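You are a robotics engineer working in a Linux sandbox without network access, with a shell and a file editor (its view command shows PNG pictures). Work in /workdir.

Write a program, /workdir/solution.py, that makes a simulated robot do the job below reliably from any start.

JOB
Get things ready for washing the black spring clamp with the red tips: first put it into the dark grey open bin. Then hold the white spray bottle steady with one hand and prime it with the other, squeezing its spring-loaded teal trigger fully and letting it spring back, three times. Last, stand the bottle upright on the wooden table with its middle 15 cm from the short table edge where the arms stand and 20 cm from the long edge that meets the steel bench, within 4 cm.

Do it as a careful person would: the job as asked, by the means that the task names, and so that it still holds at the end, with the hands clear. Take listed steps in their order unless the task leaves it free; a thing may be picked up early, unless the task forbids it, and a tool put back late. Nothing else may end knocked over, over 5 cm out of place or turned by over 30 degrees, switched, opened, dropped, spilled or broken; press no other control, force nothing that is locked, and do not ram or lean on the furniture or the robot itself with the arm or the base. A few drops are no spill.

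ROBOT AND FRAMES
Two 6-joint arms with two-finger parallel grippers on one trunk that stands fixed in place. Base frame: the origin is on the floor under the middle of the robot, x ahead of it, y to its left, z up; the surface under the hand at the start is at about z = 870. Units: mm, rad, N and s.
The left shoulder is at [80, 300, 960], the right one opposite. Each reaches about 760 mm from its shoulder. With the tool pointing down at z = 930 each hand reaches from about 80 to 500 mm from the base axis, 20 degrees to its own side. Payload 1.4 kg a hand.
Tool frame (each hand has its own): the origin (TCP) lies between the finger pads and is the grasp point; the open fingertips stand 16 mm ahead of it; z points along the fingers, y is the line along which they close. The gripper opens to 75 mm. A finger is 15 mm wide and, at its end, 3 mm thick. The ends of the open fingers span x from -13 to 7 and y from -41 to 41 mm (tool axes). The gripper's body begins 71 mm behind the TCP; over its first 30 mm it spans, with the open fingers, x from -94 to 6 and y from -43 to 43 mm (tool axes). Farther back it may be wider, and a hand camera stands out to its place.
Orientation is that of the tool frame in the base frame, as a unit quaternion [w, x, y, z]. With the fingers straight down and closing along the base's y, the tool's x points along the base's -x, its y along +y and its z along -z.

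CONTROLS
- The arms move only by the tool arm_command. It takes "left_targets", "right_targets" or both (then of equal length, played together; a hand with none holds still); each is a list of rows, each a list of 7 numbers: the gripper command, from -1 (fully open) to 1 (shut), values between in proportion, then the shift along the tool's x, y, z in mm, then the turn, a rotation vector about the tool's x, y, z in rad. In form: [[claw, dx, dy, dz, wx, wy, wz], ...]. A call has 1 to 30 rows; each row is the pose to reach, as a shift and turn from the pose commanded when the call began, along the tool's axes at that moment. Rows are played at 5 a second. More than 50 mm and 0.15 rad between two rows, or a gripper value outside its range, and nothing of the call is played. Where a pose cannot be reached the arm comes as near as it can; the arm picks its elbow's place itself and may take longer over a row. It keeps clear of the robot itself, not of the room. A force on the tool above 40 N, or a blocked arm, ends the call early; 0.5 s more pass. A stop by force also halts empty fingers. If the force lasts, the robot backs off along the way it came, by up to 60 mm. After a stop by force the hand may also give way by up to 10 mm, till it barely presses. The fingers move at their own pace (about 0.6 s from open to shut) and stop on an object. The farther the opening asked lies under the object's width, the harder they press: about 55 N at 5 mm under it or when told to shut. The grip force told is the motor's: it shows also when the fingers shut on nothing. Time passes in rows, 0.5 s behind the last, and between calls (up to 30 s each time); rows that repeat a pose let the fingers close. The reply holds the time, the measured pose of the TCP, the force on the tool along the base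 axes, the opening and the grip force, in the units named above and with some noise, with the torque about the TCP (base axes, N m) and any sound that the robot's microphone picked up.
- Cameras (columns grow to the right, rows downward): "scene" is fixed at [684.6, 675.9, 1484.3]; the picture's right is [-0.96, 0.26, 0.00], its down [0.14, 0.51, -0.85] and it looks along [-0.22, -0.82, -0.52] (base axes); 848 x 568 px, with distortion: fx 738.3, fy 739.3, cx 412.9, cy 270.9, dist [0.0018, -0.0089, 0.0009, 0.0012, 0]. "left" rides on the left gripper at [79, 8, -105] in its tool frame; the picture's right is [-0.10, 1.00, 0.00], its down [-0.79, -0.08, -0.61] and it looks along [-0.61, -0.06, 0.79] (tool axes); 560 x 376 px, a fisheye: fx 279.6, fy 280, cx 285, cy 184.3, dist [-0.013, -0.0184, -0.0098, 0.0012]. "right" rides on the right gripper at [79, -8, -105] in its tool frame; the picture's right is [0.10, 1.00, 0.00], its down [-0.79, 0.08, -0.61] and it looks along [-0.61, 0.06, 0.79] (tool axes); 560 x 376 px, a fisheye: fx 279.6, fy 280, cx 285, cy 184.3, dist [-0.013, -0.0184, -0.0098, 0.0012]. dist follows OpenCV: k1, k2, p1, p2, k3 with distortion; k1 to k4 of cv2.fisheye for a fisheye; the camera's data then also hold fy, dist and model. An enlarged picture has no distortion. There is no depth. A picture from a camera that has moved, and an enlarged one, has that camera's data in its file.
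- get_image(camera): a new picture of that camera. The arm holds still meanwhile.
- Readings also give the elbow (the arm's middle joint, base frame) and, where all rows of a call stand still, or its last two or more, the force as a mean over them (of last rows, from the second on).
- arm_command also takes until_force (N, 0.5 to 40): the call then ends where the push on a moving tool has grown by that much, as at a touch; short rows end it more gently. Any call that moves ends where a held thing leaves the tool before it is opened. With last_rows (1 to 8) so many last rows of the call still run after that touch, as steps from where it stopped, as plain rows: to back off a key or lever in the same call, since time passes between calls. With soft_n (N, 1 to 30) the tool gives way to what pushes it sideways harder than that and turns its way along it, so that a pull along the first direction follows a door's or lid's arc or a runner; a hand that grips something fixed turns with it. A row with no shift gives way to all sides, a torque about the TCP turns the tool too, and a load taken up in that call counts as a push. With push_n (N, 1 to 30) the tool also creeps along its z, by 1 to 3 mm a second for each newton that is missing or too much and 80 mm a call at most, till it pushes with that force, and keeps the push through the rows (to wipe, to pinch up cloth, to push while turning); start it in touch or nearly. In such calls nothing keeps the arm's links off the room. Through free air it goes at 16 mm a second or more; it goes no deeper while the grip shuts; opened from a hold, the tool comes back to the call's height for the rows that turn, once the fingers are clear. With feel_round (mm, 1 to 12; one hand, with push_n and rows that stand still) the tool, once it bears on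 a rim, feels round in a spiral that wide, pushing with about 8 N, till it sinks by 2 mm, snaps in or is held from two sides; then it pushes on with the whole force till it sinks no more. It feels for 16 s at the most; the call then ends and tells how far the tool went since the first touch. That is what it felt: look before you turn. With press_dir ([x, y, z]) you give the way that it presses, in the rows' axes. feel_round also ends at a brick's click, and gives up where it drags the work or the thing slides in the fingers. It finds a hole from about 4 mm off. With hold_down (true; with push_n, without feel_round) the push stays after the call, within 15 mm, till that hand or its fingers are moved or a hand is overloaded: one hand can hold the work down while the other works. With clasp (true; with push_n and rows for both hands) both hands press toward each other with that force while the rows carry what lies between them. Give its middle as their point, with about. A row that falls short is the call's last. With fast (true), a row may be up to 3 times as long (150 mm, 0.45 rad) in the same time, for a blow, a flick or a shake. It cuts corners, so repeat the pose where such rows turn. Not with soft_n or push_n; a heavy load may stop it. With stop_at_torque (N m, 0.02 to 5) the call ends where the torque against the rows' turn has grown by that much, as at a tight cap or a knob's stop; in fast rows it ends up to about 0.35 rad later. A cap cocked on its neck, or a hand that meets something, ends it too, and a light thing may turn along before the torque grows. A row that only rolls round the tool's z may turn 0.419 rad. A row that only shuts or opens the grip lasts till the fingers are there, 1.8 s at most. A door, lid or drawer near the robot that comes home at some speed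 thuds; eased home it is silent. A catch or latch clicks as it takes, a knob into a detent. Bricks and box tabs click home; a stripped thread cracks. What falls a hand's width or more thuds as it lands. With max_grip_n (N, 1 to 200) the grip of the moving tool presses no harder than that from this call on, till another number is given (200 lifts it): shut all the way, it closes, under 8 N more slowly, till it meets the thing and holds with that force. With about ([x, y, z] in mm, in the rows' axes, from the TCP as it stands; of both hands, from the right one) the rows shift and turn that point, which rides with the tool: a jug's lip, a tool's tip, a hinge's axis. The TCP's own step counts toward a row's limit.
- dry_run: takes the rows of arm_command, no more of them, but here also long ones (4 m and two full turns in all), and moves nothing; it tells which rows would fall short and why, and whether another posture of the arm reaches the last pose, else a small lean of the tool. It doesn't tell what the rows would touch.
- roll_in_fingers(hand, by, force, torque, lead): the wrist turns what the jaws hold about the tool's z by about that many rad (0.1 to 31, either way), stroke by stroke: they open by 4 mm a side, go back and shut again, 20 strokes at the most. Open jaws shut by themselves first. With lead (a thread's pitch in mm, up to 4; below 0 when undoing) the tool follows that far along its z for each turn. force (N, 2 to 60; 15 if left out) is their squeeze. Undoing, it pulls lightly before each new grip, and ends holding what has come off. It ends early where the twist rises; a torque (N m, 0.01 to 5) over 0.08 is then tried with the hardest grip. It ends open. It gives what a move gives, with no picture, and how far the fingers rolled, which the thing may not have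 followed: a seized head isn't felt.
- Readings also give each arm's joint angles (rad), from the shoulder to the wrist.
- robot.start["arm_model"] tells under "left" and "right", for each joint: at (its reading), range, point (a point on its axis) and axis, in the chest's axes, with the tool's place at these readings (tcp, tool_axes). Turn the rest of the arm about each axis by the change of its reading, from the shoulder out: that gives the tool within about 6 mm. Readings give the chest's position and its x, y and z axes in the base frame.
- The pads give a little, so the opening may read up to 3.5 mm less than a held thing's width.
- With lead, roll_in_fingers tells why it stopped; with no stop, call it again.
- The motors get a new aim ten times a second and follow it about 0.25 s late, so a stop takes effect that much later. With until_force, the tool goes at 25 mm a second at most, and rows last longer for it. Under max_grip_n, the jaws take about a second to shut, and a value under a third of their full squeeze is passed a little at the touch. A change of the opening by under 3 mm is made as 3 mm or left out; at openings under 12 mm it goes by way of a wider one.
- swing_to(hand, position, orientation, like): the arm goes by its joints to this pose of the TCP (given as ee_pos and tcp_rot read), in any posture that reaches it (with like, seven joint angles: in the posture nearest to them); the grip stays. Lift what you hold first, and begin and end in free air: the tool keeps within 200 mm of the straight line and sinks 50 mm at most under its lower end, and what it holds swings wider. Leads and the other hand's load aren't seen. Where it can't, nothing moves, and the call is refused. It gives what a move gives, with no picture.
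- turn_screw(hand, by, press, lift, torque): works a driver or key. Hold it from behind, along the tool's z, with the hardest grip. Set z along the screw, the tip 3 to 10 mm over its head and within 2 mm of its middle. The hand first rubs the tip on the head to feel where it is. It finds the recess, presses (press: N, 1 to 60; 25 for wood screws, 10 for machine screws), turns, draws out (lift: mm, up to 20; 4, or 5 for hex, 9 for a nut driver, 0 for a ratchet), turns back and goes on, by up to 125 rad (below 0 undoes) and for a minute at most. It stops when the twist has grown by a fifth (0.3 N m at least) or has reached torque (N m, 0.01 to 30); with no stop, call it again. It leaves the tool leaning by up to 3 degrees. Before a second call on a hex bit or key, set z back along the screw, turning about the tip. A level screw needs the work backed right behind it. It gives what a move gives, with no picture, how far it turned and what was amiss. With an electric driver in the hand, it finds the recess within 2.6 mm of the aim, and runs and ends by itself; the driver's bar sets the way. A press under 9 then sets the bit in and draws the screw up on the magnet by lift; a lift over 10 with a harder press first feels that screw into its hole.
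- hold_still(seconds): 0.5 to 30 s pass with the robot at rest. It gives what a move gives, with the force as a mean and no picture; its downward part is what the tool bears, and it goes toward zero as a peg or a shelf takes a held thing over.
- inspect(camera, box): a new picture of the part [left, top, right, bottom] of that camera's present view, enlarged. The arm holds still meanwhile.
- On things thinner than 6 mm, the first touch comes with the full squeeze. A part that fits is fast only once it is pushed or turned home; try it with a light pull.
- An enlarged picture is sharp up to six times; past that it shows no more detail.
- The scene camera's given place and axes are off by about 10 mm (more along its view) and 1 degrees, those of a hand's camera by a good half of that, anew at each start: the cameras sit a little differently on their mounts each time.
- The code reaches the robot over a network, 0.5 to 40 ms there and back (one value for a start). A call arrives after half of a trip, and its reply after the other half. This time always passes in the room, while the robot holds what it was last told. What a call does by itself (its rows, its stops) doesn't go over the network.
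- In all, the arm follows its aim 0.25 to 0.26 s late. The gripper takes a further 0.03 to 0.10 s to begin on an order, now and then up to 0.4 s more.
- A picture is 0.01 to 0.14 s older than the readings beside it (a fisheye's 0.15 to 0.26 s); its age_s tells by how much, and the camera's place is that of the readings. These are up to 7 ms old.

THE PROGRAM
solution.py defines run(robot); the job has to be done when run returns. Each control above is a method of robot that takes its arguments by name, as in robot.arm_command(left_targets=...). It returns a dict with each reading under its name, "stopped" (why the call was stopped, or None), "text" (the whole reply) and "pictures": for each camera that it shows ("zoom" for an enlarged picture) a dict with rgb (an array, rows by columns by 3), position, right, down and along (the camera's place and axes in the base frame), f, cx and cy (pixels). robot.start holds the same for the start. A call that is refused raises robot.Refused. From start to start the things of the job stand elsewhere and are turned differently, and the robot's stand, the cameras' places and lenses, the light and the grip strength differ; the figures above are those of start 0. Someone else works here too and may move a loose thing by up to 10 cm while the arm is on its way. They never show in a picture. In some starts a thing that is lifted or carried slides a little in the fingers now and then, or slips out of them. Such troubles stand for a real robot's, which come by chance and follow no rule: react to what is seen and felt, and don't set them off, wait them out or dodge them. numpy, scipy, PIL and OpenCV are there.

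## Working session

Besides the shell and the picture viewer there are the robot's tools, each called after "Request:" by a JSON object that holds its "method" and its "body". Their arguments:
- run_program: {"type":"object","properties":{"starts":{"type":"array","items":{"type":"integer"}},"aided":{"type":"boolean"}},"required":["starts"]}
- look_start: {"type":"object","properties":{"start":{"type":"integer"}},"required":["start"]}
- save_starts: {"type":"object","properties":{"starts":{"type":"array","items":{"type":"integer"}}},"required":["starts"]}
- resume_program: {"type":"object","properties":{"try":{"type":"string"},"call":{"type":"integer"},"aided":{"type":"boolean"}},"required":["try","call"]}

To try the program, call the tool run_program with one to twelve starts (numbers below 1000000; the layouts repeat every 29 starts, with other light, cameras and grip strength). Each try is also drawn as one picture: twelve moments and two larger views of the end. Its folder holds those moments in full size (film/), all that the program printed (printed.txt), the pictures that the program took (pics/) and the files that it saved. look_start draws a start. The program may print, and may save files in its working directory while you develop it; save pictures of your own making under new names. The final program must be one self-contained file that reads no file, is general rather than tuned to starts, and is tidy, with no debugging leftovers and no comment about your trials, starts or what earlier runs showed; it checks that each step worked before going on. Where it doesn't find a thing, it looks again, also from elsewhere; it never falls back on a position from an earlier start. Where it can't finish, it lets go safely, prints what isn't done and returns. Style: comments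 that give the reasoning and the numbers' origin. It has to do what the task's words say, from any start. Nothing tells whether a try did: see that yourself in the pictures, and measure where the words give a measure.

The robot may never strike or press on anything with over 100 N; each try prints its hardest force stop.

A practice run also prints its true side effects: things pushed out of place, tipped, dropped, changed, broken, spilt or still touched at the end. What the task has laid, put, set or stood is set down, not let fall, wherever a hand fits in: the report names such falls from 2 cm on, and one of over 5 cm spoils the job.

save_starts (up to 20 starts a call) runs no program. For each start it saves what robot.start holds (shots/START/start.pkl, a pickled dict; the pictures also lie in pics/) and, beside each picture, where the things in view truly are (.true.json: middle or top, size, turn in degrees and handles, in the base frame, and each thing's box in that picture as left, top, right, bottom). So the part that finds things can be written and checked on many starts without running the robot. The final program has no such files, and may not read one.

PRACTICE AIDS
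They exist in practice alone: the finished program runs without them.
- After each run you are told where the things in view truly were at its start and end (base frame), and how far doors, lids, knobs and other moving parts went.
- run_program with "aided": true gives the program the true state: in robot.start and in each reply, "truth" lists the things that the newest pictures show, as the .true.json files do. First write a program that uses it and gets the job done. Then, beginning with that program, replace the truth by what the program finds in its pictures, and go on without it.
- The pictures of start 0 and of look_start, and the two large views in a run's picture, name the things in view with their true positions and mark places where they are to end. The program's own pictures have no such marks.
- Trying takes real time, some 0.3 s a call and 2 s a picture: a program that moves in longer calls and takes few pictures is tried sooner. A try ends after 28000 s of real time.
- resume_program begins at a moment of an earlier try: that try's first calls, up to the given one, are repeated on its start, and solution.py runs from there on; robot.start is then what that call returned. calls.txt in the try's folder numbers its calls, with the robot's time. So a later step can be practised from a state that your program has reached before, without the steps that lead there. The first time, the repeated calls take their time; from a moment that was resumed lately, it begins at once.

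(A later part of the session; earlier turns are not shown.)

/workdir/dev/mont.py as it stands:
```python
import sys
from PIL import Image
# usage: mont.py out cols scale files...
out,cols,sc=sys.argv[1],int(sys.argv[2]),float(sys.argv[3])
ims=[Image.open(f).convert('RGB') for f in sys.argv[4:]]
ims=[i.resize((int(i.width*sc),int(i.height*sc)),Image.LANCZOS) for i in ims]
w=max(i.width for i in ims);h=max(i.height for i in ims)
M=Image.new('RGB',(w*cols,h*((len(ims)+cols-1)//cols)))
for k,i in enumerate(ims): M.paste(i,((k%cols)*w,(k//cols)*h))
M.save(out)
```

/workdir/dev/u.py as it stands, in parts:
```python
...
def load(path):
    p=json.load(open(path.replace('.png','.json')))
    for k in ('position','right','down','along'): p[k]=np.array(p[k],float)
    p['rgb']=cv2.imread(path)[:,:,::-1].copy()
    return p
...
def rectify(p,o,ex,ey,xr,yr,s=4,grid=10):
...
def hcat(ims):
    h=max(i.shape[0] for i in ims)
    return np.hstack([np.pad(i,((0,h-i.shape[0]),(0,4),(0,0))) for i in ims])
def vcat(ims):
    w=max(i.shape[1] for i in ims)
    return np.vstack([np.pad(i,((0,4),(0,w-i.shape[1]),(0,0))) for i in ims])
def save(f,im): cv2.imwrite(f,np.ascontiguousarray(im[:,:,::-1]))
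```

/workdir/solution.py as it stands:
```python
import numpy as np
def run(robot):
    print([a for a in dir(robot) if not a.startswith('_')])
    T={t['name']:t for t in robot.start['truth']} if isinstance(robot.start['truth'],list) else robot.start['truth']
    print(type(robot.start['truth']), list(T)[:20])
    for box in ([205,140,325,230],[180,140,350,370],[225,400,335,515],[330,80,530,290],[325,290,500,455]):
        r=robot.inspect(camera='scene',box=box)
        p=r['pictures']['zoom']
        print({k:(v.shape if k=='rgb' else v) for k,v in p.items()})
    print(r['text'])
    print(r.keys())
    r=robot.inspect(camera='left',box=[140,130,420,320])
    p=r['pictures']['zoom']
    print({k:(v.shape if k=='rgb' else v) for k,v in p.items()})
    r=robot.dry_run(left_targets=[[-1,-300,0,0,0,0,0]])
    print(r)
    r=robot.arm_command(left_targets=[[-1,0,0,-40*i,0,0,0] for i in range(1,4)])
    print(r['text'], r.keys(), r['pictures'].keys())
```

View /tmp/m.png

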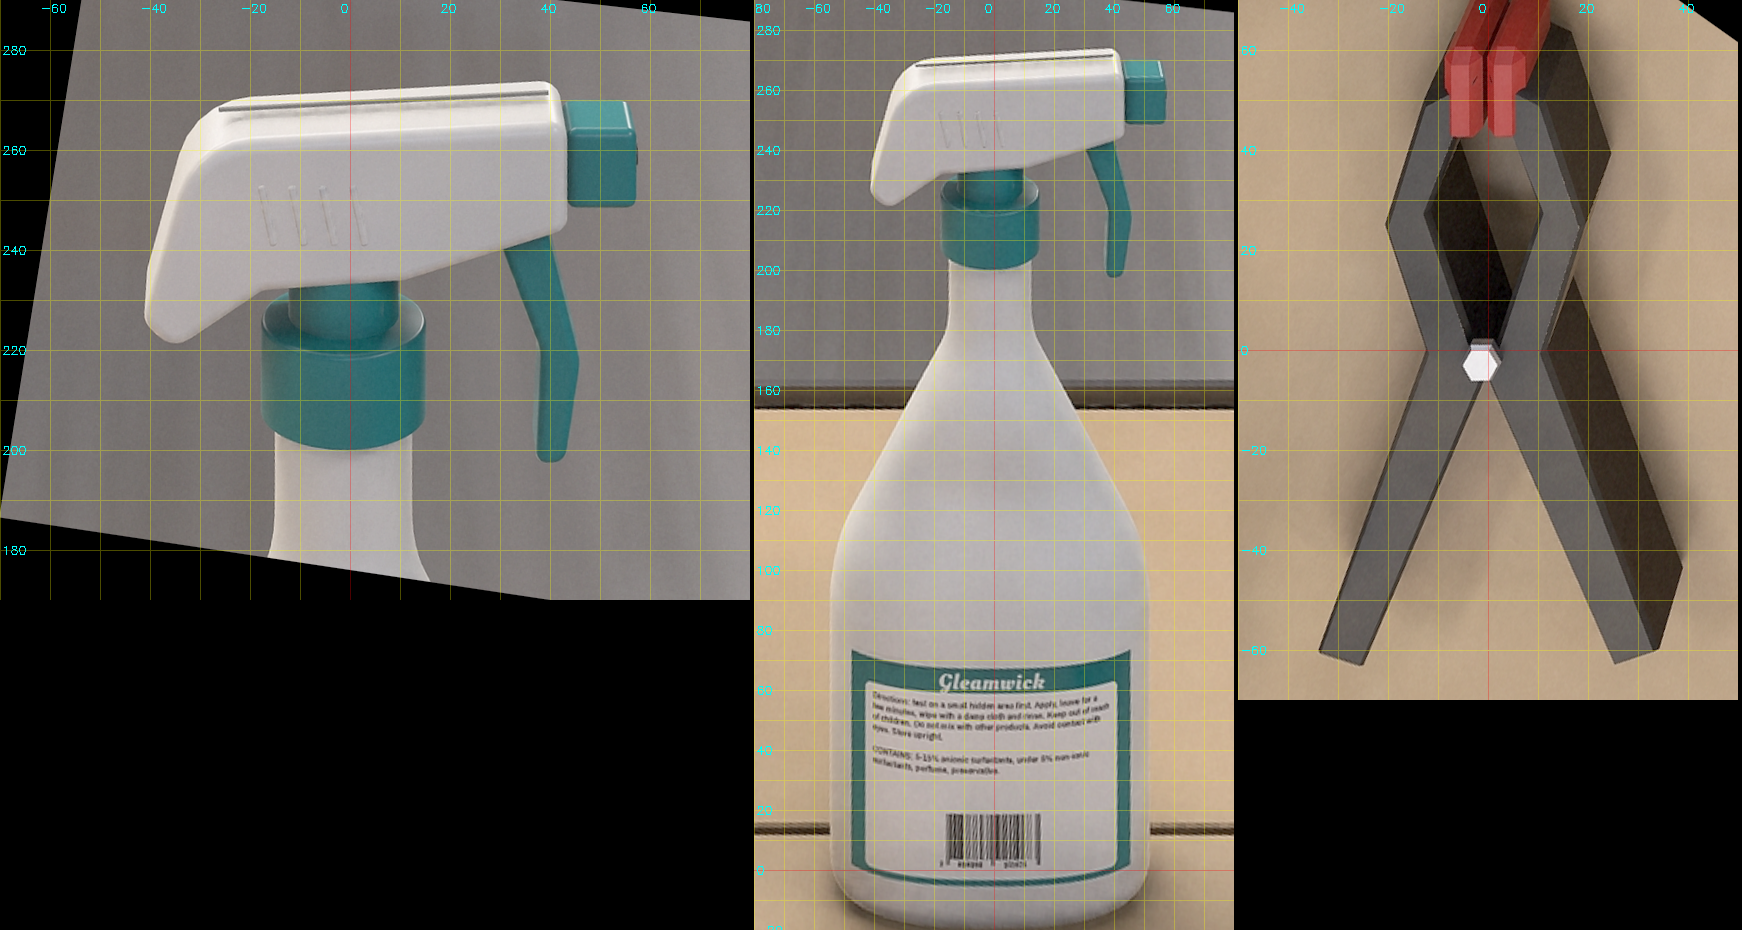

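View /tmp/m2.png

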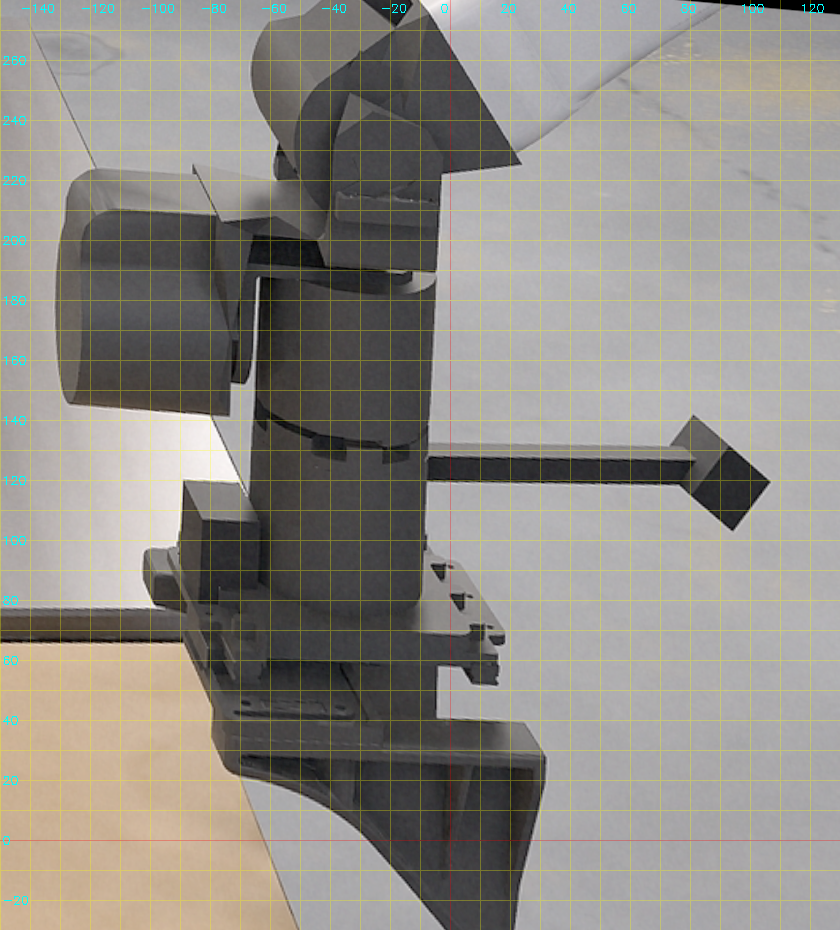

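```bash
cd /workdir
cat > /tmp/a.py <<'E'
import sys;sys.path.insert(0,'/workdir/dev')
from u import *
for s in (0,5,9):
  d=pickle.load(open(f'/workdir/shots/{s}/start.pkl','rb'))
  for h in('left','right'):
    m=d['arm_model'][h]
    P=np.array(m['point']);A=np.array(m['axis']);q=np.array(m['at']);t=np.array(m['tcp']);R=np.array(m['tool_axes']).T
    # unwind to q=0
    for j in range(6,-1,-1):
        if j==2: continue
        tgt=np.pi/2 if j==5 else 0
        r=Rot.from_rotvec(A[j]/np.linalg.norm(A[j])*(tgt-q[j])).as_matrix()
        t=r@(t-P[j])+P[j];R=r@R
        for k in range(j+1,7): P[k]=r@(P[k]-P[j])+P[j];A[k]=r@A[k]
    print(s,h,'\n',np.c_[P,A*100].round(1)[[0,1,3,4,5,6]] if s==0 else '',t,R.round(4).ravel()*100)
E
python3 /tmp/a.py
```

```text
0 left 
 [[  60.   300.   -40.9    0.     0.  -100. ]
 [  80.   300.     0.    -0.   100.     0. ]
 [  80.   300.   263.9   -0.   100.     0. ]
 [  19.9  300.   509.    -0.   100.    -0. ]
 [ -19.6  300.   583.  -100.    -0.    -0. ]
 [  19.9  300.   618.3    0.    -0.  -100. ]] [ 63.9  299.98 749.31] [100.    -0.01  -0.01   0.01 100.     0.01   0.01  -0.01 100.  ]
0 right 
 [[  60.  -300.   -40.9    0.     0.   100. ]
 [  80.  -300.     0.    -0.   100.     0. ]
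 [  80.  -300.   264.    -0.   100.    -0. ]
 [  20.  -300.   509.1   -0.   100.     0. ]
 [ -19.5 -300.   583.1  100.     0.     0. ]
 [  20.  -300.   618.4   -0.     0.   100. ]] [  64.02 -299.96  749.36] [100.    -0.    -0.01   0.   100.     0.     0.    -0.   100.  ]
5 left 
  [ 64.15 300.06 749.24] [100.     0.01   0.01  -0.01 100.     0.01  -0.    -0.   100.  ]
5 right 
  [  63.93 -300.    749.25] [100.    -0.     0.01   0.   100.     0.    -0.01  -0.   100.  ]
9 left 
  [ 63.91 300.04 749.32] [100.    -0.    -0.     0.   100.     0.     0.01  -0.01 100.  ]
9 right 
  [  63.9  -300.04  749.36] [100.     0.    -0.01   0.   100.     0.     0.01  -0.   100.  ]
```

```bash
mkdir -p /workdir/dev/src; cd /workdir; cat > dev/src/00_head.py <<'E'
import cv2
import numpy as np
from scipy import ndimage
from scipy.optimize import least_squares
from scipy.spatial.transform import Rotation

UP = np.array([0.0, 0.0, 1.0])
TABLE_Z = 870.0  # the job gives the height of the work surface


class Failed(Exception):
    """A step did not work and trying again has not helped."""

E
cat > dev/src/10_kin.py <<'E'

# ---------------------------------------------------------------- poses
# A pose is a 4x4 matrix; functions marked "batch" take any leading dimensions.

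def pose(rotation, position):
    """Batch: poses from rotation matrices and positions."""
    rotation, position = np.asarray(rotation, float), np.asarray(position, float)
    out = np.zeros(np.broadcast_shapes(rotation.shape[:-2], position.shape[:-1]) + (4, 4))
    out[..., :3, :3], out[..., :3, 3], out[..., 3, 3] = rotation, position, 1.0
    return out


def turn(axis, angle):
    """Batch: rotation matrices about x, y or z (axis 0, 1, 2)."""
    angle = np.asarray(angle, float)
    i, j = (axis + 1) % 3, (axis + 2) % 3
    out = np.zeros(angle.shape + (3, 3))
    out[..., axis, axis] = 1.0
    out[..., i, i] = out[..., j, j] = np.cos(angle)
    out[..., j, i], out[..., i, j] = np.sin(angle), -np.sin(angle)
    return out


def shift(x=0.0, y=0.0, z=0.0):
    return pose(np.eye(3), [x, y, z])


def on_table(x, y, yaw):
    """Pose of a thing that stands on the table."""
    return pose(turn(2, yaw), [x, y, TABLE_Z])


def inverse(T):
    back = np.swapaxes(T[..., :3, :3], -1, -2)
    return pose(back, -(back @ T[..., :3, 3:])[..., 0])


def apply(T, points):
    """Batch in T: points (n, 3) given in the frame T, expressed in its parent."""
    points = np.asarray(points, float)
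    if points.ndim == 1:
        return T[..., :3, :3] @ points + T[..., :3, 3]
    return points @ np.swapaxes(T[..., :3, :3], -1, -2) + T[..., None, :3, 3]


def rotvec(R):
    return Rotation.from_matrix(R).as_rotvec()


def from_rotvec(v):
    return Rotation.from_rotvec(v).as_matrix()


def yaw_of(T):
    return np.arctan2(T[1, 0], T[0, 0])


def wrap(angle, period=2 * np.pi):
    return (angle + period / 2) % period - period / 2


def gap(A, B):
    """Distance (mm) and angle (rad) between two poses."""
    return (np.linalg.norm(A[:3, 3] - B[:3, 3]), np.linalg.norm(rotvec(A[:3, :3].T @ B[:3, :3])))


def blend(A, B, share):
    """Poses part of the way from A to B, on a straight line."""
    share = np.asarray(share, float)[..., None]
    R = A[:3, :3] @ from_rotvec(share * rotvec(A[:3, :3].T @ B[:3, :3]))
    return pose(R, A[:3, 3] + share * (B[:3, 3] - A[:3, 3]))


def aimed(heading, dip, roll=0.0):
    """Batch: tool orientation whose fingers point along a compass heading, dipped below the
    horizontal. With roll 0 the jaws close horizontally and the camera hangs underneath."""
    return turn(2, heading) @ turn(1, np.pi / 2 + np.asarray(dip, float)) @ turn(2, roll)


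# ---------------------------------------------------------------- arm kinematics
# Link lengths: robot.start["arm_model"] turned back to zero readings. The arm is a turntable, three
# parallel pitch joints, and a yaw and a roll joint whose axes meet in the wrist point.
UPPER_ARM = 264.0
FOREARM = np.hypot(60.0, 245.0)
FOREARM_KINK = np.arctan2(60.0, 245.0)  # elbow reading at which the arm is straight
WRIST_LINK = 74.0
WRIST_IN_TOOL = np.array([-44.0, 0.0, -166.3])
SHOULDER_AHEAD = 20.0


class Kinematics:
    """Closed-form kinematics. Joints: turntable, shoulder, elbow, pitch, yaw, roll, each counted
    positive about the base's +z, +y, +y, +y, +x, +z when the arm points straight up."""

    def __init__(self, start, side):
        model = start["arm_model"][side]
        self.root = np.array(model["point"][0]) * [1, 1, 0] + start["chest position"]
        mirror = np.sign(model["axis"][0][2])
        self.sign = np.array([mirror, 1, 1, 1, mirror, mirror])
        ends = np.array([self.from_readings(r) for r in np.array(model["range"]).T])
        self.low, self.high = ends.min(0), ends.max(0)
        self.low[2] = FOREARM_KINK

    def from_readings(self, readings):
        return (np.asarray(readings)[[0, 1, 3, 4, 5, 6]] - [0, 0, 0, 0, np.pi / 2, 0]) * self.sign

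    def links(self, q):
        """Batch: frames of the upper arm, forearm, wrist link and tool."""
        plane = turn(2, q[..., 0])
        shoulder = self.root + SHOULDER_AHEAD * plane[..., 0]
        upper = plane @ turn(1, q[..., 1])
        elbow = shoulder + UPPER_ARM * upper[..., 2]
        fore = upper @ turn(1, q[..., 2] - FOREARM_KINK)
        pitch = elbow + FOREARM * fore[..., 2]
        link = fore @ turn(1, q[..., 3] + FOREARM_KINK)
        wrist = pitch + WRIST_LINK * link[..., 2]
        tool = link @ turn(0, q[..., 4]) @ turn(2, q[..., 5])
        return (pose(upper, shoulder), pose(fore, elbow), pose(link, wrist),
                pose(tool, wrist - tool @ WRIST_IN_TOOL))

    def forward(self, q):
        return self.links(np.asarray(q, float))[3]

    def solve(self, T):
        """Batch: elbow-up joints for tool poses, and the room left (mm) to full stretch or to the
        nearest joint stop, where one degree counts as 2 mm. Negative room: out of reach."""
        R = T[..., :3, :3]
        w = apply(T, WRIST_IN_TOOL) - self.root
        base = np.arctan2(w[..., 1], w[..., 0])
        M = turn(2, -base) @ R
        pitch = np.arctan2(M[..., 0, 2], M[..., 2, 2])
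        pitch = np.where(pitch < -1.0, pitch + 2 * np.pi, pitch)
        yaw = -np.arcsin(np.clip(M[..., 1, 2], -1, 1))
        roll = np.arctan2(M[..., 1, 0], M[..., 1, 1])
        r = np.hypot(w[..., 0], w[..., 1]) - SHOULDER_AHEAD - WRIST_LINK * np.sin(pitch)
        h = w[..., 2] - WRIST_LINK * np.cos(pitch)
        span = np.hypot(r, h)
        bend = np.arccos(np.clip((span ** 2 - UPPER_ARM ** 2 - FOREARM ** 2) / (2 * UPPER_ARM * FOREARM), -1, 1))
        lift = np.arctan2(r, h) - np.arctan2(FOREARM * np.sin(bend), UPPER_ARM + FOREARM * np.cos(bend))
        elbow = bend + FOREARM_KINK
        q = np.stack([base, lift, elbow, pitch - lift - elbow, yaw, roll], -1)
        stops = np.minimum(q - self.low, self.high - q)
        stops[..., 2] = self.high[2] - elbow
        return q, np.minimum(UPPER_ARM + FOREARM - span, 2 * np.degrees(stops.min(-1)))

E
cat > dev/src/exp_motion.py <<'E'

class Arm:
    def __init__(s,robot,side):
        s.robot,s.side=robot,side; s.kin=Kinematics(robot.start,side); s.claw=-1.0; s.note(robot.start)
    def note(s,r):
        if s.side+'_ee_pos' not in r: return r
        q=r[s.side+'_tcp_rot']; s.T=pose(Rotation.from_quat([q[1],q[2],q[3],q[0]]).as_matrix(),r[s.side+'_ee_pos'])
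        s.q=s.kin.from_readings(r[s.side+'_joint angles']); s.force=np.array(r[s.side+'_force']); s.width=r[s.side+'_width']; s.r=r
        return r
    def play(s,path,**kw):
        base=s.T
        for i in range(0,len(path),30):
            rel=inverse(base)@np.array(path[i:i+30])
            rows=[[s.claw,*map(float,t[:3,3]),*map(float,rotvec(t[:3,:3]))] for t in rel]
            r=s.note(s.robot.arm_command(**{s.side+'_targets':rows},**kw))
            if r['stopped']: print('STOP',r['stopped']); return r
            base=path[min(i+30,len(path))-1]
        return r
    def joint_to(s,T,step=30):
        q1,room=s.kin.solve(T); q0,_=s.kin.solve(s.T)
        if room<0: print('unreachable',room,q1); return
        dense=s.kin.forward(q0+np.linspace(0,1,200)[:,None]*(q1-q0))
        d=np.array([max(a/step,b/.1) for a,b in (gap(dense[i],dense[i+1]) for i in range(199))])
        n=int(np.ceil(d.sum()*1.3))+1
        u=np.linspace(0,1,n+1)[1:]; u=.6*u+.4*(u*u*(3-2*u))
        f=np.interp(u*d.sum(),np.r_[0,d.cumsum()],np.linspace(0,1,200))
        return s.play(list(s.kin.forward(q0+f[:,None]*(q1-q0))))
    def line_to(s,T,step=20,**kw):
        a,b=gap(s.T,T); n=int(max(a/step,b/.08))+1
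        return s.play(list(blend(s.T,T,np.linspace(0,1,n+1)[1:])),**kw)
    def grip(s,claw,**kw):
        s.claw=claw; return s.play([s.T,s.T],**kw)
    def err(s,T):
        return (s.T[:3,3]-T[:3,3]).round(1), np.degrees(rotvec(s.T[:3,:3]@T[:3,:3].T)).round(1)
def proj(p,X):
    c=(np.asarray(X)-p['position'])@np.array([p['right'],p['down'],p['along']]).T
    return c[...,:2]/c[...,2:]*p['f']+[p['cx'],p['cy']]
E
cat > /tmp/e.py <<'E'
def run(robot):
    np.set_printoptions(precision=2,suppress=True)
    L=Arm(robot,'left');S=robot.start['pictures']['scene']
    print(L.kin.forward(L.q)-L.T, L.kin.solve(L.T),L.q)
    L.line_to(pose(L.T[:3,:3],L.T[:3,3]+[0,0,100]))
    P=np.array([560,150,1150.])
    d=P-S['position'];d/=np.linalg.norm(d)
    z=np.cross(UP,d);z/=np.linalg.norm(z)
    R0=np.stack([np.cross(-d,z),-d,z],1)
    zz=-d;xx=np.cross(np.cross(zz,-UP),zz);xx/=np.linalg.norm(xx)
    R3=np.stack([xx,np.cross(zz,xx),zz],1)
    for name,R,claw in (('side',R0,-1),('a',R0@turn(2,np.pi/2),-1),('a-closed',R0@turn(2,np.pi/2),1),('b',R0@turn(2,-np.pi/2),-1),('front',R3,-1)):
        T=pose(R,P-R@[-20,0,-80])
        if name=='front': T[:3,3]+=[0,100,50]
        print(name,L.kin.solve(T))
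        L.claw=claw
        if L.joint_to(T) is None: continue
        print(L.err(T),L.force); L.line_to(T); print(L.err(T),L.force,L.r['time_s'])
        c=proj(S,apply(L.T,[-20,0,-80]))
        robot.inspect(camera='scene',box=[int(c[0]-240),int(c[1]-160),int(c[0]+240),int(c[1]+160)])
        print('POSE',name,L.T.tolist())
E
cat dev/src/00_head.py dev/src/10_kin.py dev/src/exp_motion.py /tmp/e.py > solution.py
```

```text
(no output)
```

Request:
{"method": "run_program", "body": {"starts": [0]}}

```text
start 0: the program ran to its end; ended at 13 s after 7 calls; force stops 0; side effects: none; picture: runs/004_start0/film.png
truly, at the start (base frame, mm): spring clamp middle [675.0, 61.0, 879.0], turned 20.0 degrees; parts bin middle [515.0, -19.0, 910.0], turned 97.0 degrees; spray bottle middle [668.0, -170.0, 1005.0], turned 0.0 degrees; spray bottle trigger middle [631.0, -170.0, 1095.0], turned to -0.0 degrees (shut 0.0, open 20.0); work table middle [2000.0, 90.0, 435.0], turned 0.0 degrees; hold-down block middle [560.0, 145.0, 900.0], turned 10.0 degrees; routing jig middle [570.0, 505.0, 895.0], turned -2.0 degrees; hold-down block middle [750.0, 230.0, 900.0], turned 170.0 degrees; wood screw middle [812.0, -285.0, 873.0], turned 30.0 degrees; hex key middle [819.0, -386.0, 872.0], turned 0.0 degrees; hex nut middle [820.0, -320.0, 874.0], turned 20.0 degrees; hex nut middle [817.0, -250.0, 874.0], turned 0.0 degrees; parts tub middle [795.0, 120.0, 895.0], turned 3.0 degrees; wood screw middle [825.0, -410.0, 873.0], turned 4.0 degrees
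truly, at the end (base frame, mm): spring clamp middle [675.0, 61.0, 879.0], turned 20.0 degrees; parts bin middle [515.0, -19.0, 910.0], turned 97.0 degrees; spray bottle middle [668.0, -170.0, 1005.0], turned 0.0 degrees; spray bottle trigger middle [631.0, -170.0, 1095.0], turned to -0.0 degrees (shut 0.0, open 20.0); work table middle [2000.0, 90.0, 435.0], turned 0.0 degrees; hold-down block middle [560.0, 145.0, 900.0], turned 10.0 degrees; hold-down block middle [750.0, 230.0, 900.0], turned 170.0 degrees; parts tub middle [795.0, 120.0, 895.0], turned 3.0 degrees; wood screw middle [812.0, -285.0, 873.0], turned 30.0 degrees; hex key middle [819.0, -386.0, 872.0], turned 0.0 degrees; hex nut middle [820.0, -320.0, 874.0], turned 20.0 degrees; hex nut middle [817.0, -250.0, 874.0], turned 0.0 degrees; serving board middle [960.0, -153.0, 984.0], turned -1.0 degrees; serving board middle [958.0, -151.0, 966.0], turned -1.0 degrees; wood screw middle [825.0, -410.0, 873.0], turned 4.0 degrees; serving board middle [958.0, -152.0, 949.0], turned -1.0 degrees
truly, parts that move: spray bottle trigger turns from 0 (shut) to 20 (open) degrees: -0 at the start, -0 to -0 on the way, -0 at the end
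[[-0.   -0.    0.   -0.02]
 [-0.   -0.    0.    0.51]
 [-0.    0.    0.   -0.23]
 [ 0.    0.    0.    0.  ]] (array([ 0.  ,  0.47,  1.63,  1.04, -0.01,  0.  ]), np.float64(56.41126776713628)) [ 0.    0.47  1.63  1.04 -0.01  0.  ]
side (array([-0.33,  0.36,  1.59, -0.39, -0.1 ,  0.55]), np.float64(113.76689602001835))
(array([1.6, 0.9, 0.7]), array([0.3, 0.5, 0. ])) [ 1.6 -0.7 -0.6]
(array([0.6, 0.2, 0.9]), array([ 0.2, -0.1, -0. ])) [ 6.5 -1.3  1.6] 7.8
POSE side [[0.12317570109918258, 0.19568332652848833, 0.9729007053021751, 640.9], [0.5141981090536463, 0.8259160522291871, -0.23122062908791055, 142.0], [-0.8487803315960963, 0.5287444660598346, 0.0011127923081232782, 1133.9], [0.0, 0.0, 0.0, 1.0]]
a (array([-0.35,  0.39,  1.69, -0.51, -0.12,  2.12]), np.float64(-7.477412622474589))
unreachable -7.477412622474589 [-0.35  0.39  1.69 -0.51 -0.12  2.12]
a-closed (array([-0.35,  0.39,  1.69, -0.51, -0.12,  2.12]), np.float64(-7.477412622474589))
unreachable -7.477412622474589 [-0.35  0.39  1.69 -0.51 -0.12  2.12]
b (array([-0.26,  0.36,  1.63, -0.42, -0.02, -1.02]), np.float64(119.47775242006622))
(array([-0.6, -3.1, -0.5]), array([ 0.4, -0.1,  0.2])) [ 3.6 -2.7  0.1]
(array([-0. , -0. , -0.2]), array([-0.1,  0.1, -0.2])) [ 7.2 -2.7  2.1] 13.5
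POSE b [[-0.19985200369990752, 0.12159696007599802, 0.9722516937076572, 633.9], [-0.827899302517437, 0.5097622559436014, -0.23393415164620884, 115.0], [-0.5240628984275392, -0.8516787080322992, -0.0012069698257544115, 1139.3], [0.0, 0.0, 0.0, 1.0]]
front (array([-0.27,  1.07,  0.69, -1.82, -1.02,  1.64]), np.float64(-32.37200275655386))
unreachable -32.37200275655386 [-0.27  1.07  0.69 -1.82 -1.02  1.64]
```

```bash
cd /workdir; cat > /tmp/a.py <<'E'
import sys,glob;sys.path.insert(0,'/workdir/dev')
from u import *
d=sys.argv[1]
P=[(l.split()[1],np.array(json.loads(l.split(' ',2)[2]))) for l in open(d+'/printed.txt') if l.startswith('POSE')]
Z=sorted(glob.glob(d+'/pics/*zoom.png'))
v=np.r_[np.radians([0.03,-0.6,0.3]),[0.08,-15.72,-0.4]]
def mod(p,v):
    q=dict(p);R=Rot.from_rotvec(v[:3]).as_matrix()
    for k in('right','down','along'):q[k]=R@p[k]
    q['position']=p['position']+v[3:];return q
ims=[]
for (n,T),f in zip(P,Z):
    p=mod(load(f),v)
    p['rgb']=(255*(p['rgb']/255.)**.7).astype(np.uint8)
    if n.startswith('side'): ims.append(rectify(p,T[:3,3],T[:3,2],-T[:3,0],(-230,40),(-130,150),3))
    elif n.startswith('front'): ims.append(rectify(p,T[:3,3]-60*T[:3,2],T[:3,1],-T[:3,0],(-100,100),(-130,150),3))
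    else: ims.append(rectify(p,T[:3,3]-20*T[:3,0],T[:3,2],T[:3,1],(-230,40),(-90,90),3))
save('/tmp/m.png',hcat(ims) if len(ims)<3 else vcat([hcat(ims[:2]),hcat(ims[2:])]))
E
cp /tmp/a.py dev/handviews.py; python3 /tmp/a.py runs/004_start0
```

```text
(no output)
```

View /tmp/m.png

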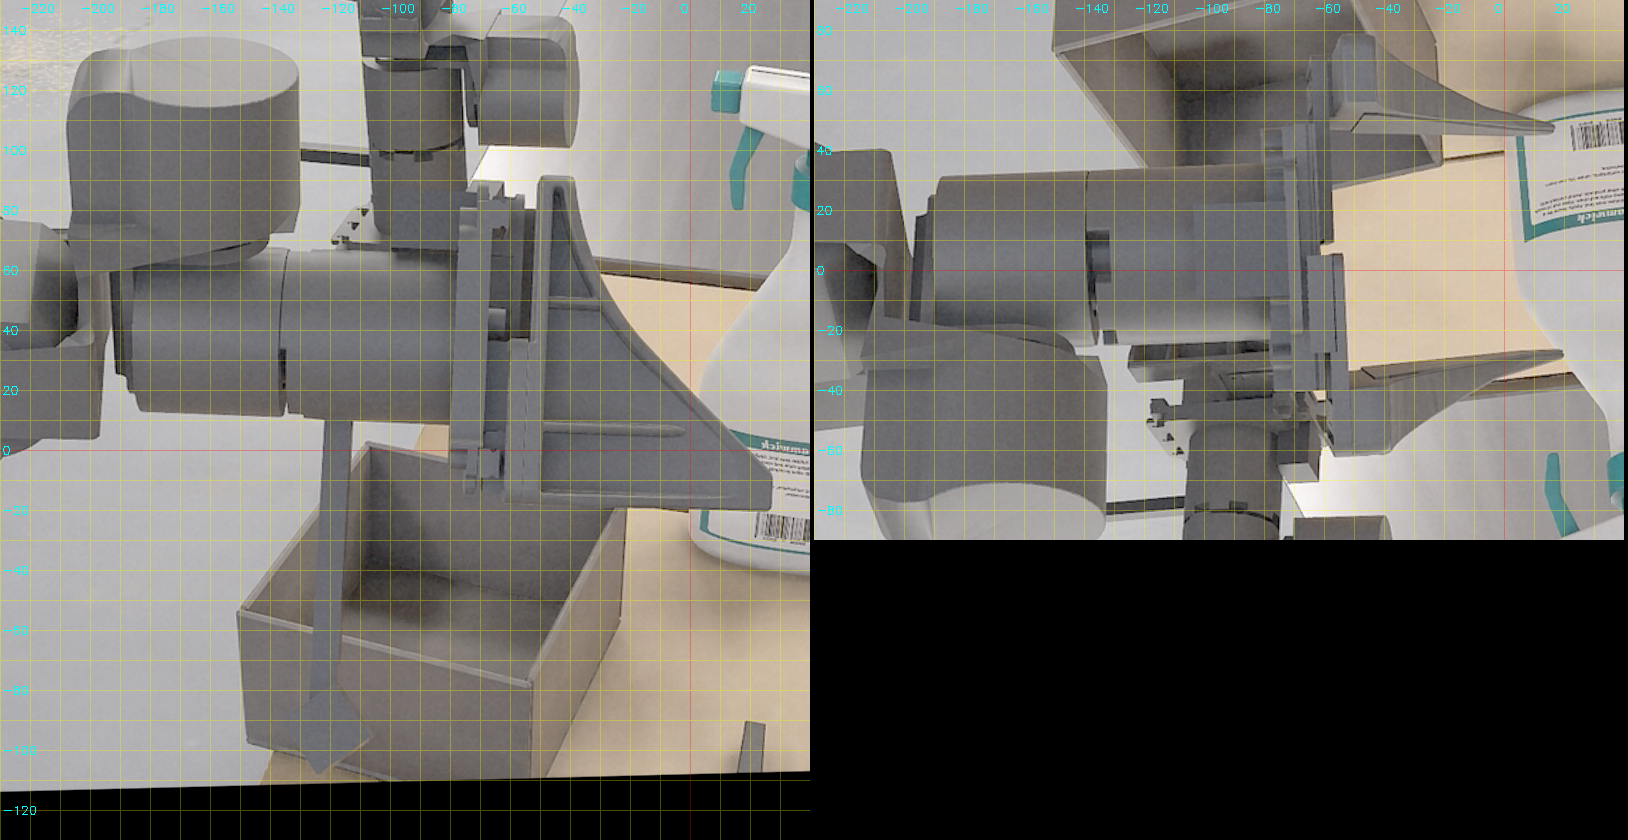

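```bash
cd /workdir
cat > dev/proto.py <<'E'
import sys;sys.path.insert(0,'/workdir/dev')
from u import *
exec(open('/workdir/dev/src/00_head.py').read());exec(open('/workdir/dev/src/10_kin.py').read())
def truth(s):
    T={}
    for c in ['left','right','scene']:
        for x in json.load(open(f'/workdir/shots/{s}/pics/000_{c}.true.json'))['things']:
            T[(x['name'],tuple(x['centre']))]=x
    return list(T.values())
def hand(w):
    P=[]
    for sg in(-1,1):
        for x,z,t in [(5,14,1.5),(-3,14,1.5),(5,0,2),(-19,0,2),(5,0,5),(5,-20,13),(5,-20,3),(-39,-20,5),(-59,-33,6),(4,-43,28),(4,-43,4),(-44,-43,28),(-91,-46,14),(4,-58,28),(-44,-58,28),(-91,-58,28),(5,-10,8),(5,-32,20),(5,-32,4),(5,-10,3)]:
            P.append((x,sg*(w/2+t),z,2))
    for x in(3,-44,-90):
        for y in(-39,-20,0,20,39):
            for z in(-60,-76): P.append((x,y,z,4))
    for z in range(-100,-190,-20):P.append((-44,0,z,30))
    for x in range(-10,80,10):P.append((x,0,-115,6))
    P.append((86,0,-115,19))
    return np.array(P,float)
def box(t,size=None,off=(0,0,0)):
    return inverse(pose(turn(2,np.radians(t['yaw'])),t['centre'])@shift(*off)),np.array(size or t['size'])/2
def clear(T,P,boxes):
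    X=apply(T,P[:,:3]);d=np.full(X.shape[:-1],1e3)
    for Ti,h in boxes:
        q=np.abs(X@Ti[:3,:3].T+Ti[:3,3])-h
        d=np.minimum(d,np.linalg.norm(np.maximum(q,0),axis=-1)+np.minimum(q.max(-1),0))
    return (d-P[:,3]).min(-1)
SITES=[('waist',0,2,0,24),('jaws',0,25,0,40),('jawsL',0,25,17,36),('jawsR',0,25,-17,36),('hL',-22,-42,-22,9),('hR',22,-42,22,9)]
def cands(C):
    out=[]
    for k,(n,x,y,a,w) in enumerate(SITES):
        al,be,de,fl=np.meshgrid(np.radians([-20,-10,0,10,20]),np.radians([-24,-16,-8,0,8,16,24]),np.radians(np.arange(30,101,3)),[-1,1],indexing='ij')
        al,be,de,fl=[v.ravel() for v in(al,be,de,fl)]
        R=turn(2,yaw_of(C)+np.radians(a)+al+fl*np.pi/2)@turn(0,be)@turn(1,np.pi/2+de)
        W=min(w+24,75)
        tips=np.array([[xx,sg*(W/2+1.5),16] for xx in(7,-5) for sg in(-1,1)])
        low=(tips@np.swapaxes(R,1,2))[...,2].min(1)
        p=apply(C,[x,y,0.])-R@np.array([0,0,8.]);p[:,2]=TABLE_Z+1-low
        out.append((k,W,pose(R,p),al,be,de))
    return out
if __name__=='__main__':
  for s in range(29):
    st=pickle.load(open(f'/workdir/shots/{s}/start.pkl','rb'));K=Kinematics(st,'left')
    T=truth(s);c=[t for t in T if t['name']=='spring clamp'][0]
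    C=on_table(*c['centre'][:2],np.radians(c['yaw']))
    B=[box(t) for t in T if t['name'] in('parts bin','parts tub','routing jig','spray bottle')]
    for t in T:
        if t['name']=='hold-down block':B+=[box(t,[90,50,24],(0,0,-18)),box(t,[70,50,44],(0,0,-8)),box(t,[50,44,60])]
    tab=[box(t) for t in T if t['name']=='work table']
    res=[]
    for k,W,P,al,be,de in cands(C):
        q,room=K.solve(P);ok=room>6
        if not ok.any():continue
        P,al,be,de,room=P[ok],al[ok],be[ok],de[ok],room[ok]
        H=hand(W);cl=np.minimum(clear(P,H,B),clear(P,H[H[:,2]<-30],tab))
        sc=np.minimum(cl,20)-abs(np.degrees(al))*.3-abs(np.degrees(be))*.5
        i=sc.argmax();res.append((round(sc[i]),SITES[k][0],round(cl[i]),round(np.degrees(al[i])),round(np.degrees(be[i])),round(np.degrees(de[i]))))
    print(s,c['centre'][:2],c['yaw'],sorted(res)[::-1][:3])
E
time python3 dev/proto.py
```

```text
0 [675.0, 61.0] 20.0 [(5, 'waist', 13, 0, 16, 42), (3, 'jawsL', 3, 0, 0, 39), (2, 'jaws', 13, 10, 16, 48)]
1 [691.0, 160.0] 80.0 [(15, 'jawsR', 15, 0, 0, 51), (13, 'waist', 19, -20, 0, 45), (10, 'jaws', 17, -10, -8, 51)]
2 [739.0, 220.0] 80.0 [(3, 'jawsR', 3, 0, 0, 42), (1, 'jaws', 8, -10, -8, 39), (-5, 'waist', 9, -20, 16, 39)]
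3 [691.0, 270.0] 80.0 [(19, 'jawsR', 19, 0, 0, 54), (13, 'waist', 19, -20, 0, 45), (10, 'jaws', 17, -10, -8, 51)]
4 [741.0, 270.0] 80.0 [(1, 'jawsR', 4, 10, 0, 42), (1, 'jaws', 8, -10, -8, 39), (-5, 'waist', 9, -20, 16, 39)]
5 [697.0, 165.0] 166.0 [(6, 'hR', 21, 20, 16, 48), (5, 'jawsL', 19, 20, 16, 42), (-3, 'hL', 12, -10, -24, 42)]
6 [749.0, 220.0] 80.0 [(1, 'jaws', 8, -10, -8, 39), (-1, 'jawsR', -1, 0, 0, 39), (-9, 'waist', -2, -10, 8, 36)]
7 [747.0, 220.0] 80.0 [(1, 'jawsR', 4, 10, 0, 42), (1, 'jaws', 8, -10, -8, 39), (-5, 'waist', 9, -20, 16, 39)]
8 [720.0, 220.0] 80.0 [(7, 'jawsR', 7, 0, 0, 45), (7, 'jaws', 10, -10, 0, 48), (4, 'waist', 14, -20, 8, 42)]
9 [741.0, 264.0] 80.0 [(1, 'jawsR', 4, 10, 0, 42), (1, 'jaws', 8, -10, -8, 39), (-5, 'waist', 9, -20, 16, 39)]
10 [684.0, 140.0] 7.0 [(8, 'waist', 23, 0, 24, 45), (7, 'jawsL', 15, 0, 16, 42), (5, 'jaws', 21, 10, 24, 54)]
11 [764.0, 270.0] 80.0 [(-5, 'jawsR', 2, 10, 8, 39), (-8, 'jaws', -1, -10, 8, 39), (-10, 'jawsL', -7, 10, 0, 36)]
12 [691.0, 178.0] 80.0 [(15, 'jawsR', 15, 0, 0, 51), (13, 'waist', 19, -20, 0, 45), (10, 'jaws', 17, -10, -8, 51)]
13 [691.0, 257.0] 80.0 [(19, 'jawsR', 19, 0, 0, 54), (14, 'waist', 23, -20, 0, 48), (11, 'jawsL', 17, 20, 0, 51)]
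14 [806.0, 223.0] -3.0 []
15 [691.0, 208.0] 80.0 [(15, 'jawsR', 15, 0, 0, 51), (13, 'waist', 19, -20, 0, 45), (10, 'jaws', 17, -10, -8, 51)]
16 [691.0, 131.0] 80.0 [(15, 'jawsR', 15, 0, 0, 51), (13, 'waist', 19, -20, 0, 45), (8, 'jaws', 19, -10, -16, 48)]
17 [691.0, 268.0] 80.0 [(19, 'jawsR', 19, 0, 0, 54), (13, 'waist', 19, -20, 0, 45), (10, 'jaws', 17, -10, -8, 51)]
18 [691.0, 267.0] 80.0 [(19, 'jawsR', 19, 0, 0, 54), (13, 'waist', 19, -20, 0, 45), (11, 'jawsL', 17, 20, 0, 51)]
19 [751.0, 220.0] 80.0 [(1, 'jaws', 8, -10, -8, 39), (-1, 'jawsR', -1, 0, 0, 39), (-9, 'waist', -2, -10, 8, 36)]
20 [741.0, 130.0] 80.0 [(1, 'jaws', 8, -10, -8, 39), (-1, 'jawsR', -1, 0, 0, 39), (-11, 'jawsL', -5, -20, 0, 39)]
21 [739.0, 170.0] 80.0 [(2, 'jawsR', 6, 0, -8, 39), (1, 'jaws', 8, -10, -8, 39), (-7, 'waist', 7, -20, 16, 39)]
22 [691.0, 206.0] 80.0 [(15, 'jawsR', 15, 0, 0, 51), (13, 'waist', 19, -20, 0, 45), (10, 'jaws', 17, -10, -8, 51)]
23 [737.0, 170.0] 80.0 [(3, 'jawsR', 3, 0, 0, 42), (1, 'jaws', 8, -10, -8, 39), (-5, 'waist', 9, -20, 16, 39)]
24 [692.0, 261.0] 170.0 [(2, 'hR', 14, 0, 24, 54), (-3, 'hL', 9, 0, -24, 39), (-5, 'jawsL', 9, 20, 16, 45)]
25 [691.0, 274.0] 80.0 [(19, 'jawsR', 19, 0, 0, 54), (13, 'waist', 19, -20, 0, 45), (11, 'jawsL', 17, 20, 0, 51)]
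26 [694.0, 340.0] -126.0 [(20, 'hR', 26, 0, 0, 48), (16, 'jawsL', 23, 0, 8, 45), (14, 'waist', 26, 20, 0, 48)]
27 [691.0, 264.0] 80.0 [(19, 'jawsR', 19, 0, 0, 54), (13, 'waist', 19, -20, 0, 45), (11, 'jawsL', 17, 20, 0, 51)]
28 [725.0, 170.0] 80.0 [(6, 'jaws', 13, -10, -8, 42), (5, 'jawsR', 9, 0, -8, 42), (0, 'waist', 3, -10, 0, 39)]
real	0m2.671s
user	0m2.603s
sys	0m0.135s
```

```bash
cd /workdir
cat > /tmp/e.py <<'E'
def run(robot):
    np.set_printoptions(precision=2,suppress=True)
    L=Arm(robot,'left');R=Arm(robot,'right');S=robot.start['pictures']['scene']
    T={}
    for t in robot.start['truth']: T.setdefault(t['name'],t)
    for A,s in((L,1),(R,-1)):
        A.joint_to(pose(aimed(0,np.pi/2),[290,300*s,910])); print(A.err(pose(aimed(0,np.pi/2),[290,300*s,910])))
    robot.get_image(camera='scene')
    def zoom(X,half):
        X=np.array(X,float);c=proj(S,X);h=half*S['f']/((X-S['position'])@S['along'])
        b=[max(0,int(c[0]-1.48*h)),max(0,int(c[1]-h)),min(848,int(c[0]+1.48*h)),min(568,int(c[1]+h))]
        robot.inspect(camera='scene',box=b)
    c=np.array(T['spring clamp']['centre']);b=np.array(T['spray bottle']['centre']);n=np.array(T['parts bin']['centre'])
    zoom(c+[-20,0,20],120);zoom(b,150);zoom(b+[0,0,100],60);zoom(n,110)
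    def shot(A,P,name,scene=True):
        A.joint_to(P);e=A.err(P);A.line_to(P);print(name,e,A.err(P),A.force,A.kin.solve(P)[1])
        robot.get_image(camera=A.side)
        if scene: zoom(apply(A.T,[0,0,-30]),200)
        print('POSE',name,A.T.tolist())
    L.line_to(pose(L.T[:3,:3],[330,300,1000]))
    shot(L,pose(aimed(-.15,1.13),[500,240,1060]),'survey')
    for h,d in((130,.55),(70,.65)):
        shot(L,pose(aimed(-.45,d),c+[-45,10,h]),'hover')
    L.line_to(pose(L.T[:3,:3],L.T[:3,3]+[-60,0,100]))
    shot(L,pose(aimed(-.5,.55),n+[-40,30,150]),'bin')
    L.joint_to(pose(aimed(0,1.2),[400,300,1050]))
    R.line_to(pose(R.T[:3,:3],[330,-300,1000]))
    shot(R,pose(aimed(0,.2),b+[-160,0,120]),'pre')
    shot(R,pose(aimed(0,.2),b+[-90,0,120]),'pre2')
E
cat dev/src/00_head.py dev/src/10_kin.py dev/src/exp_motion.py /tmp/e.py > solution.py
```

```text
(no output)
```

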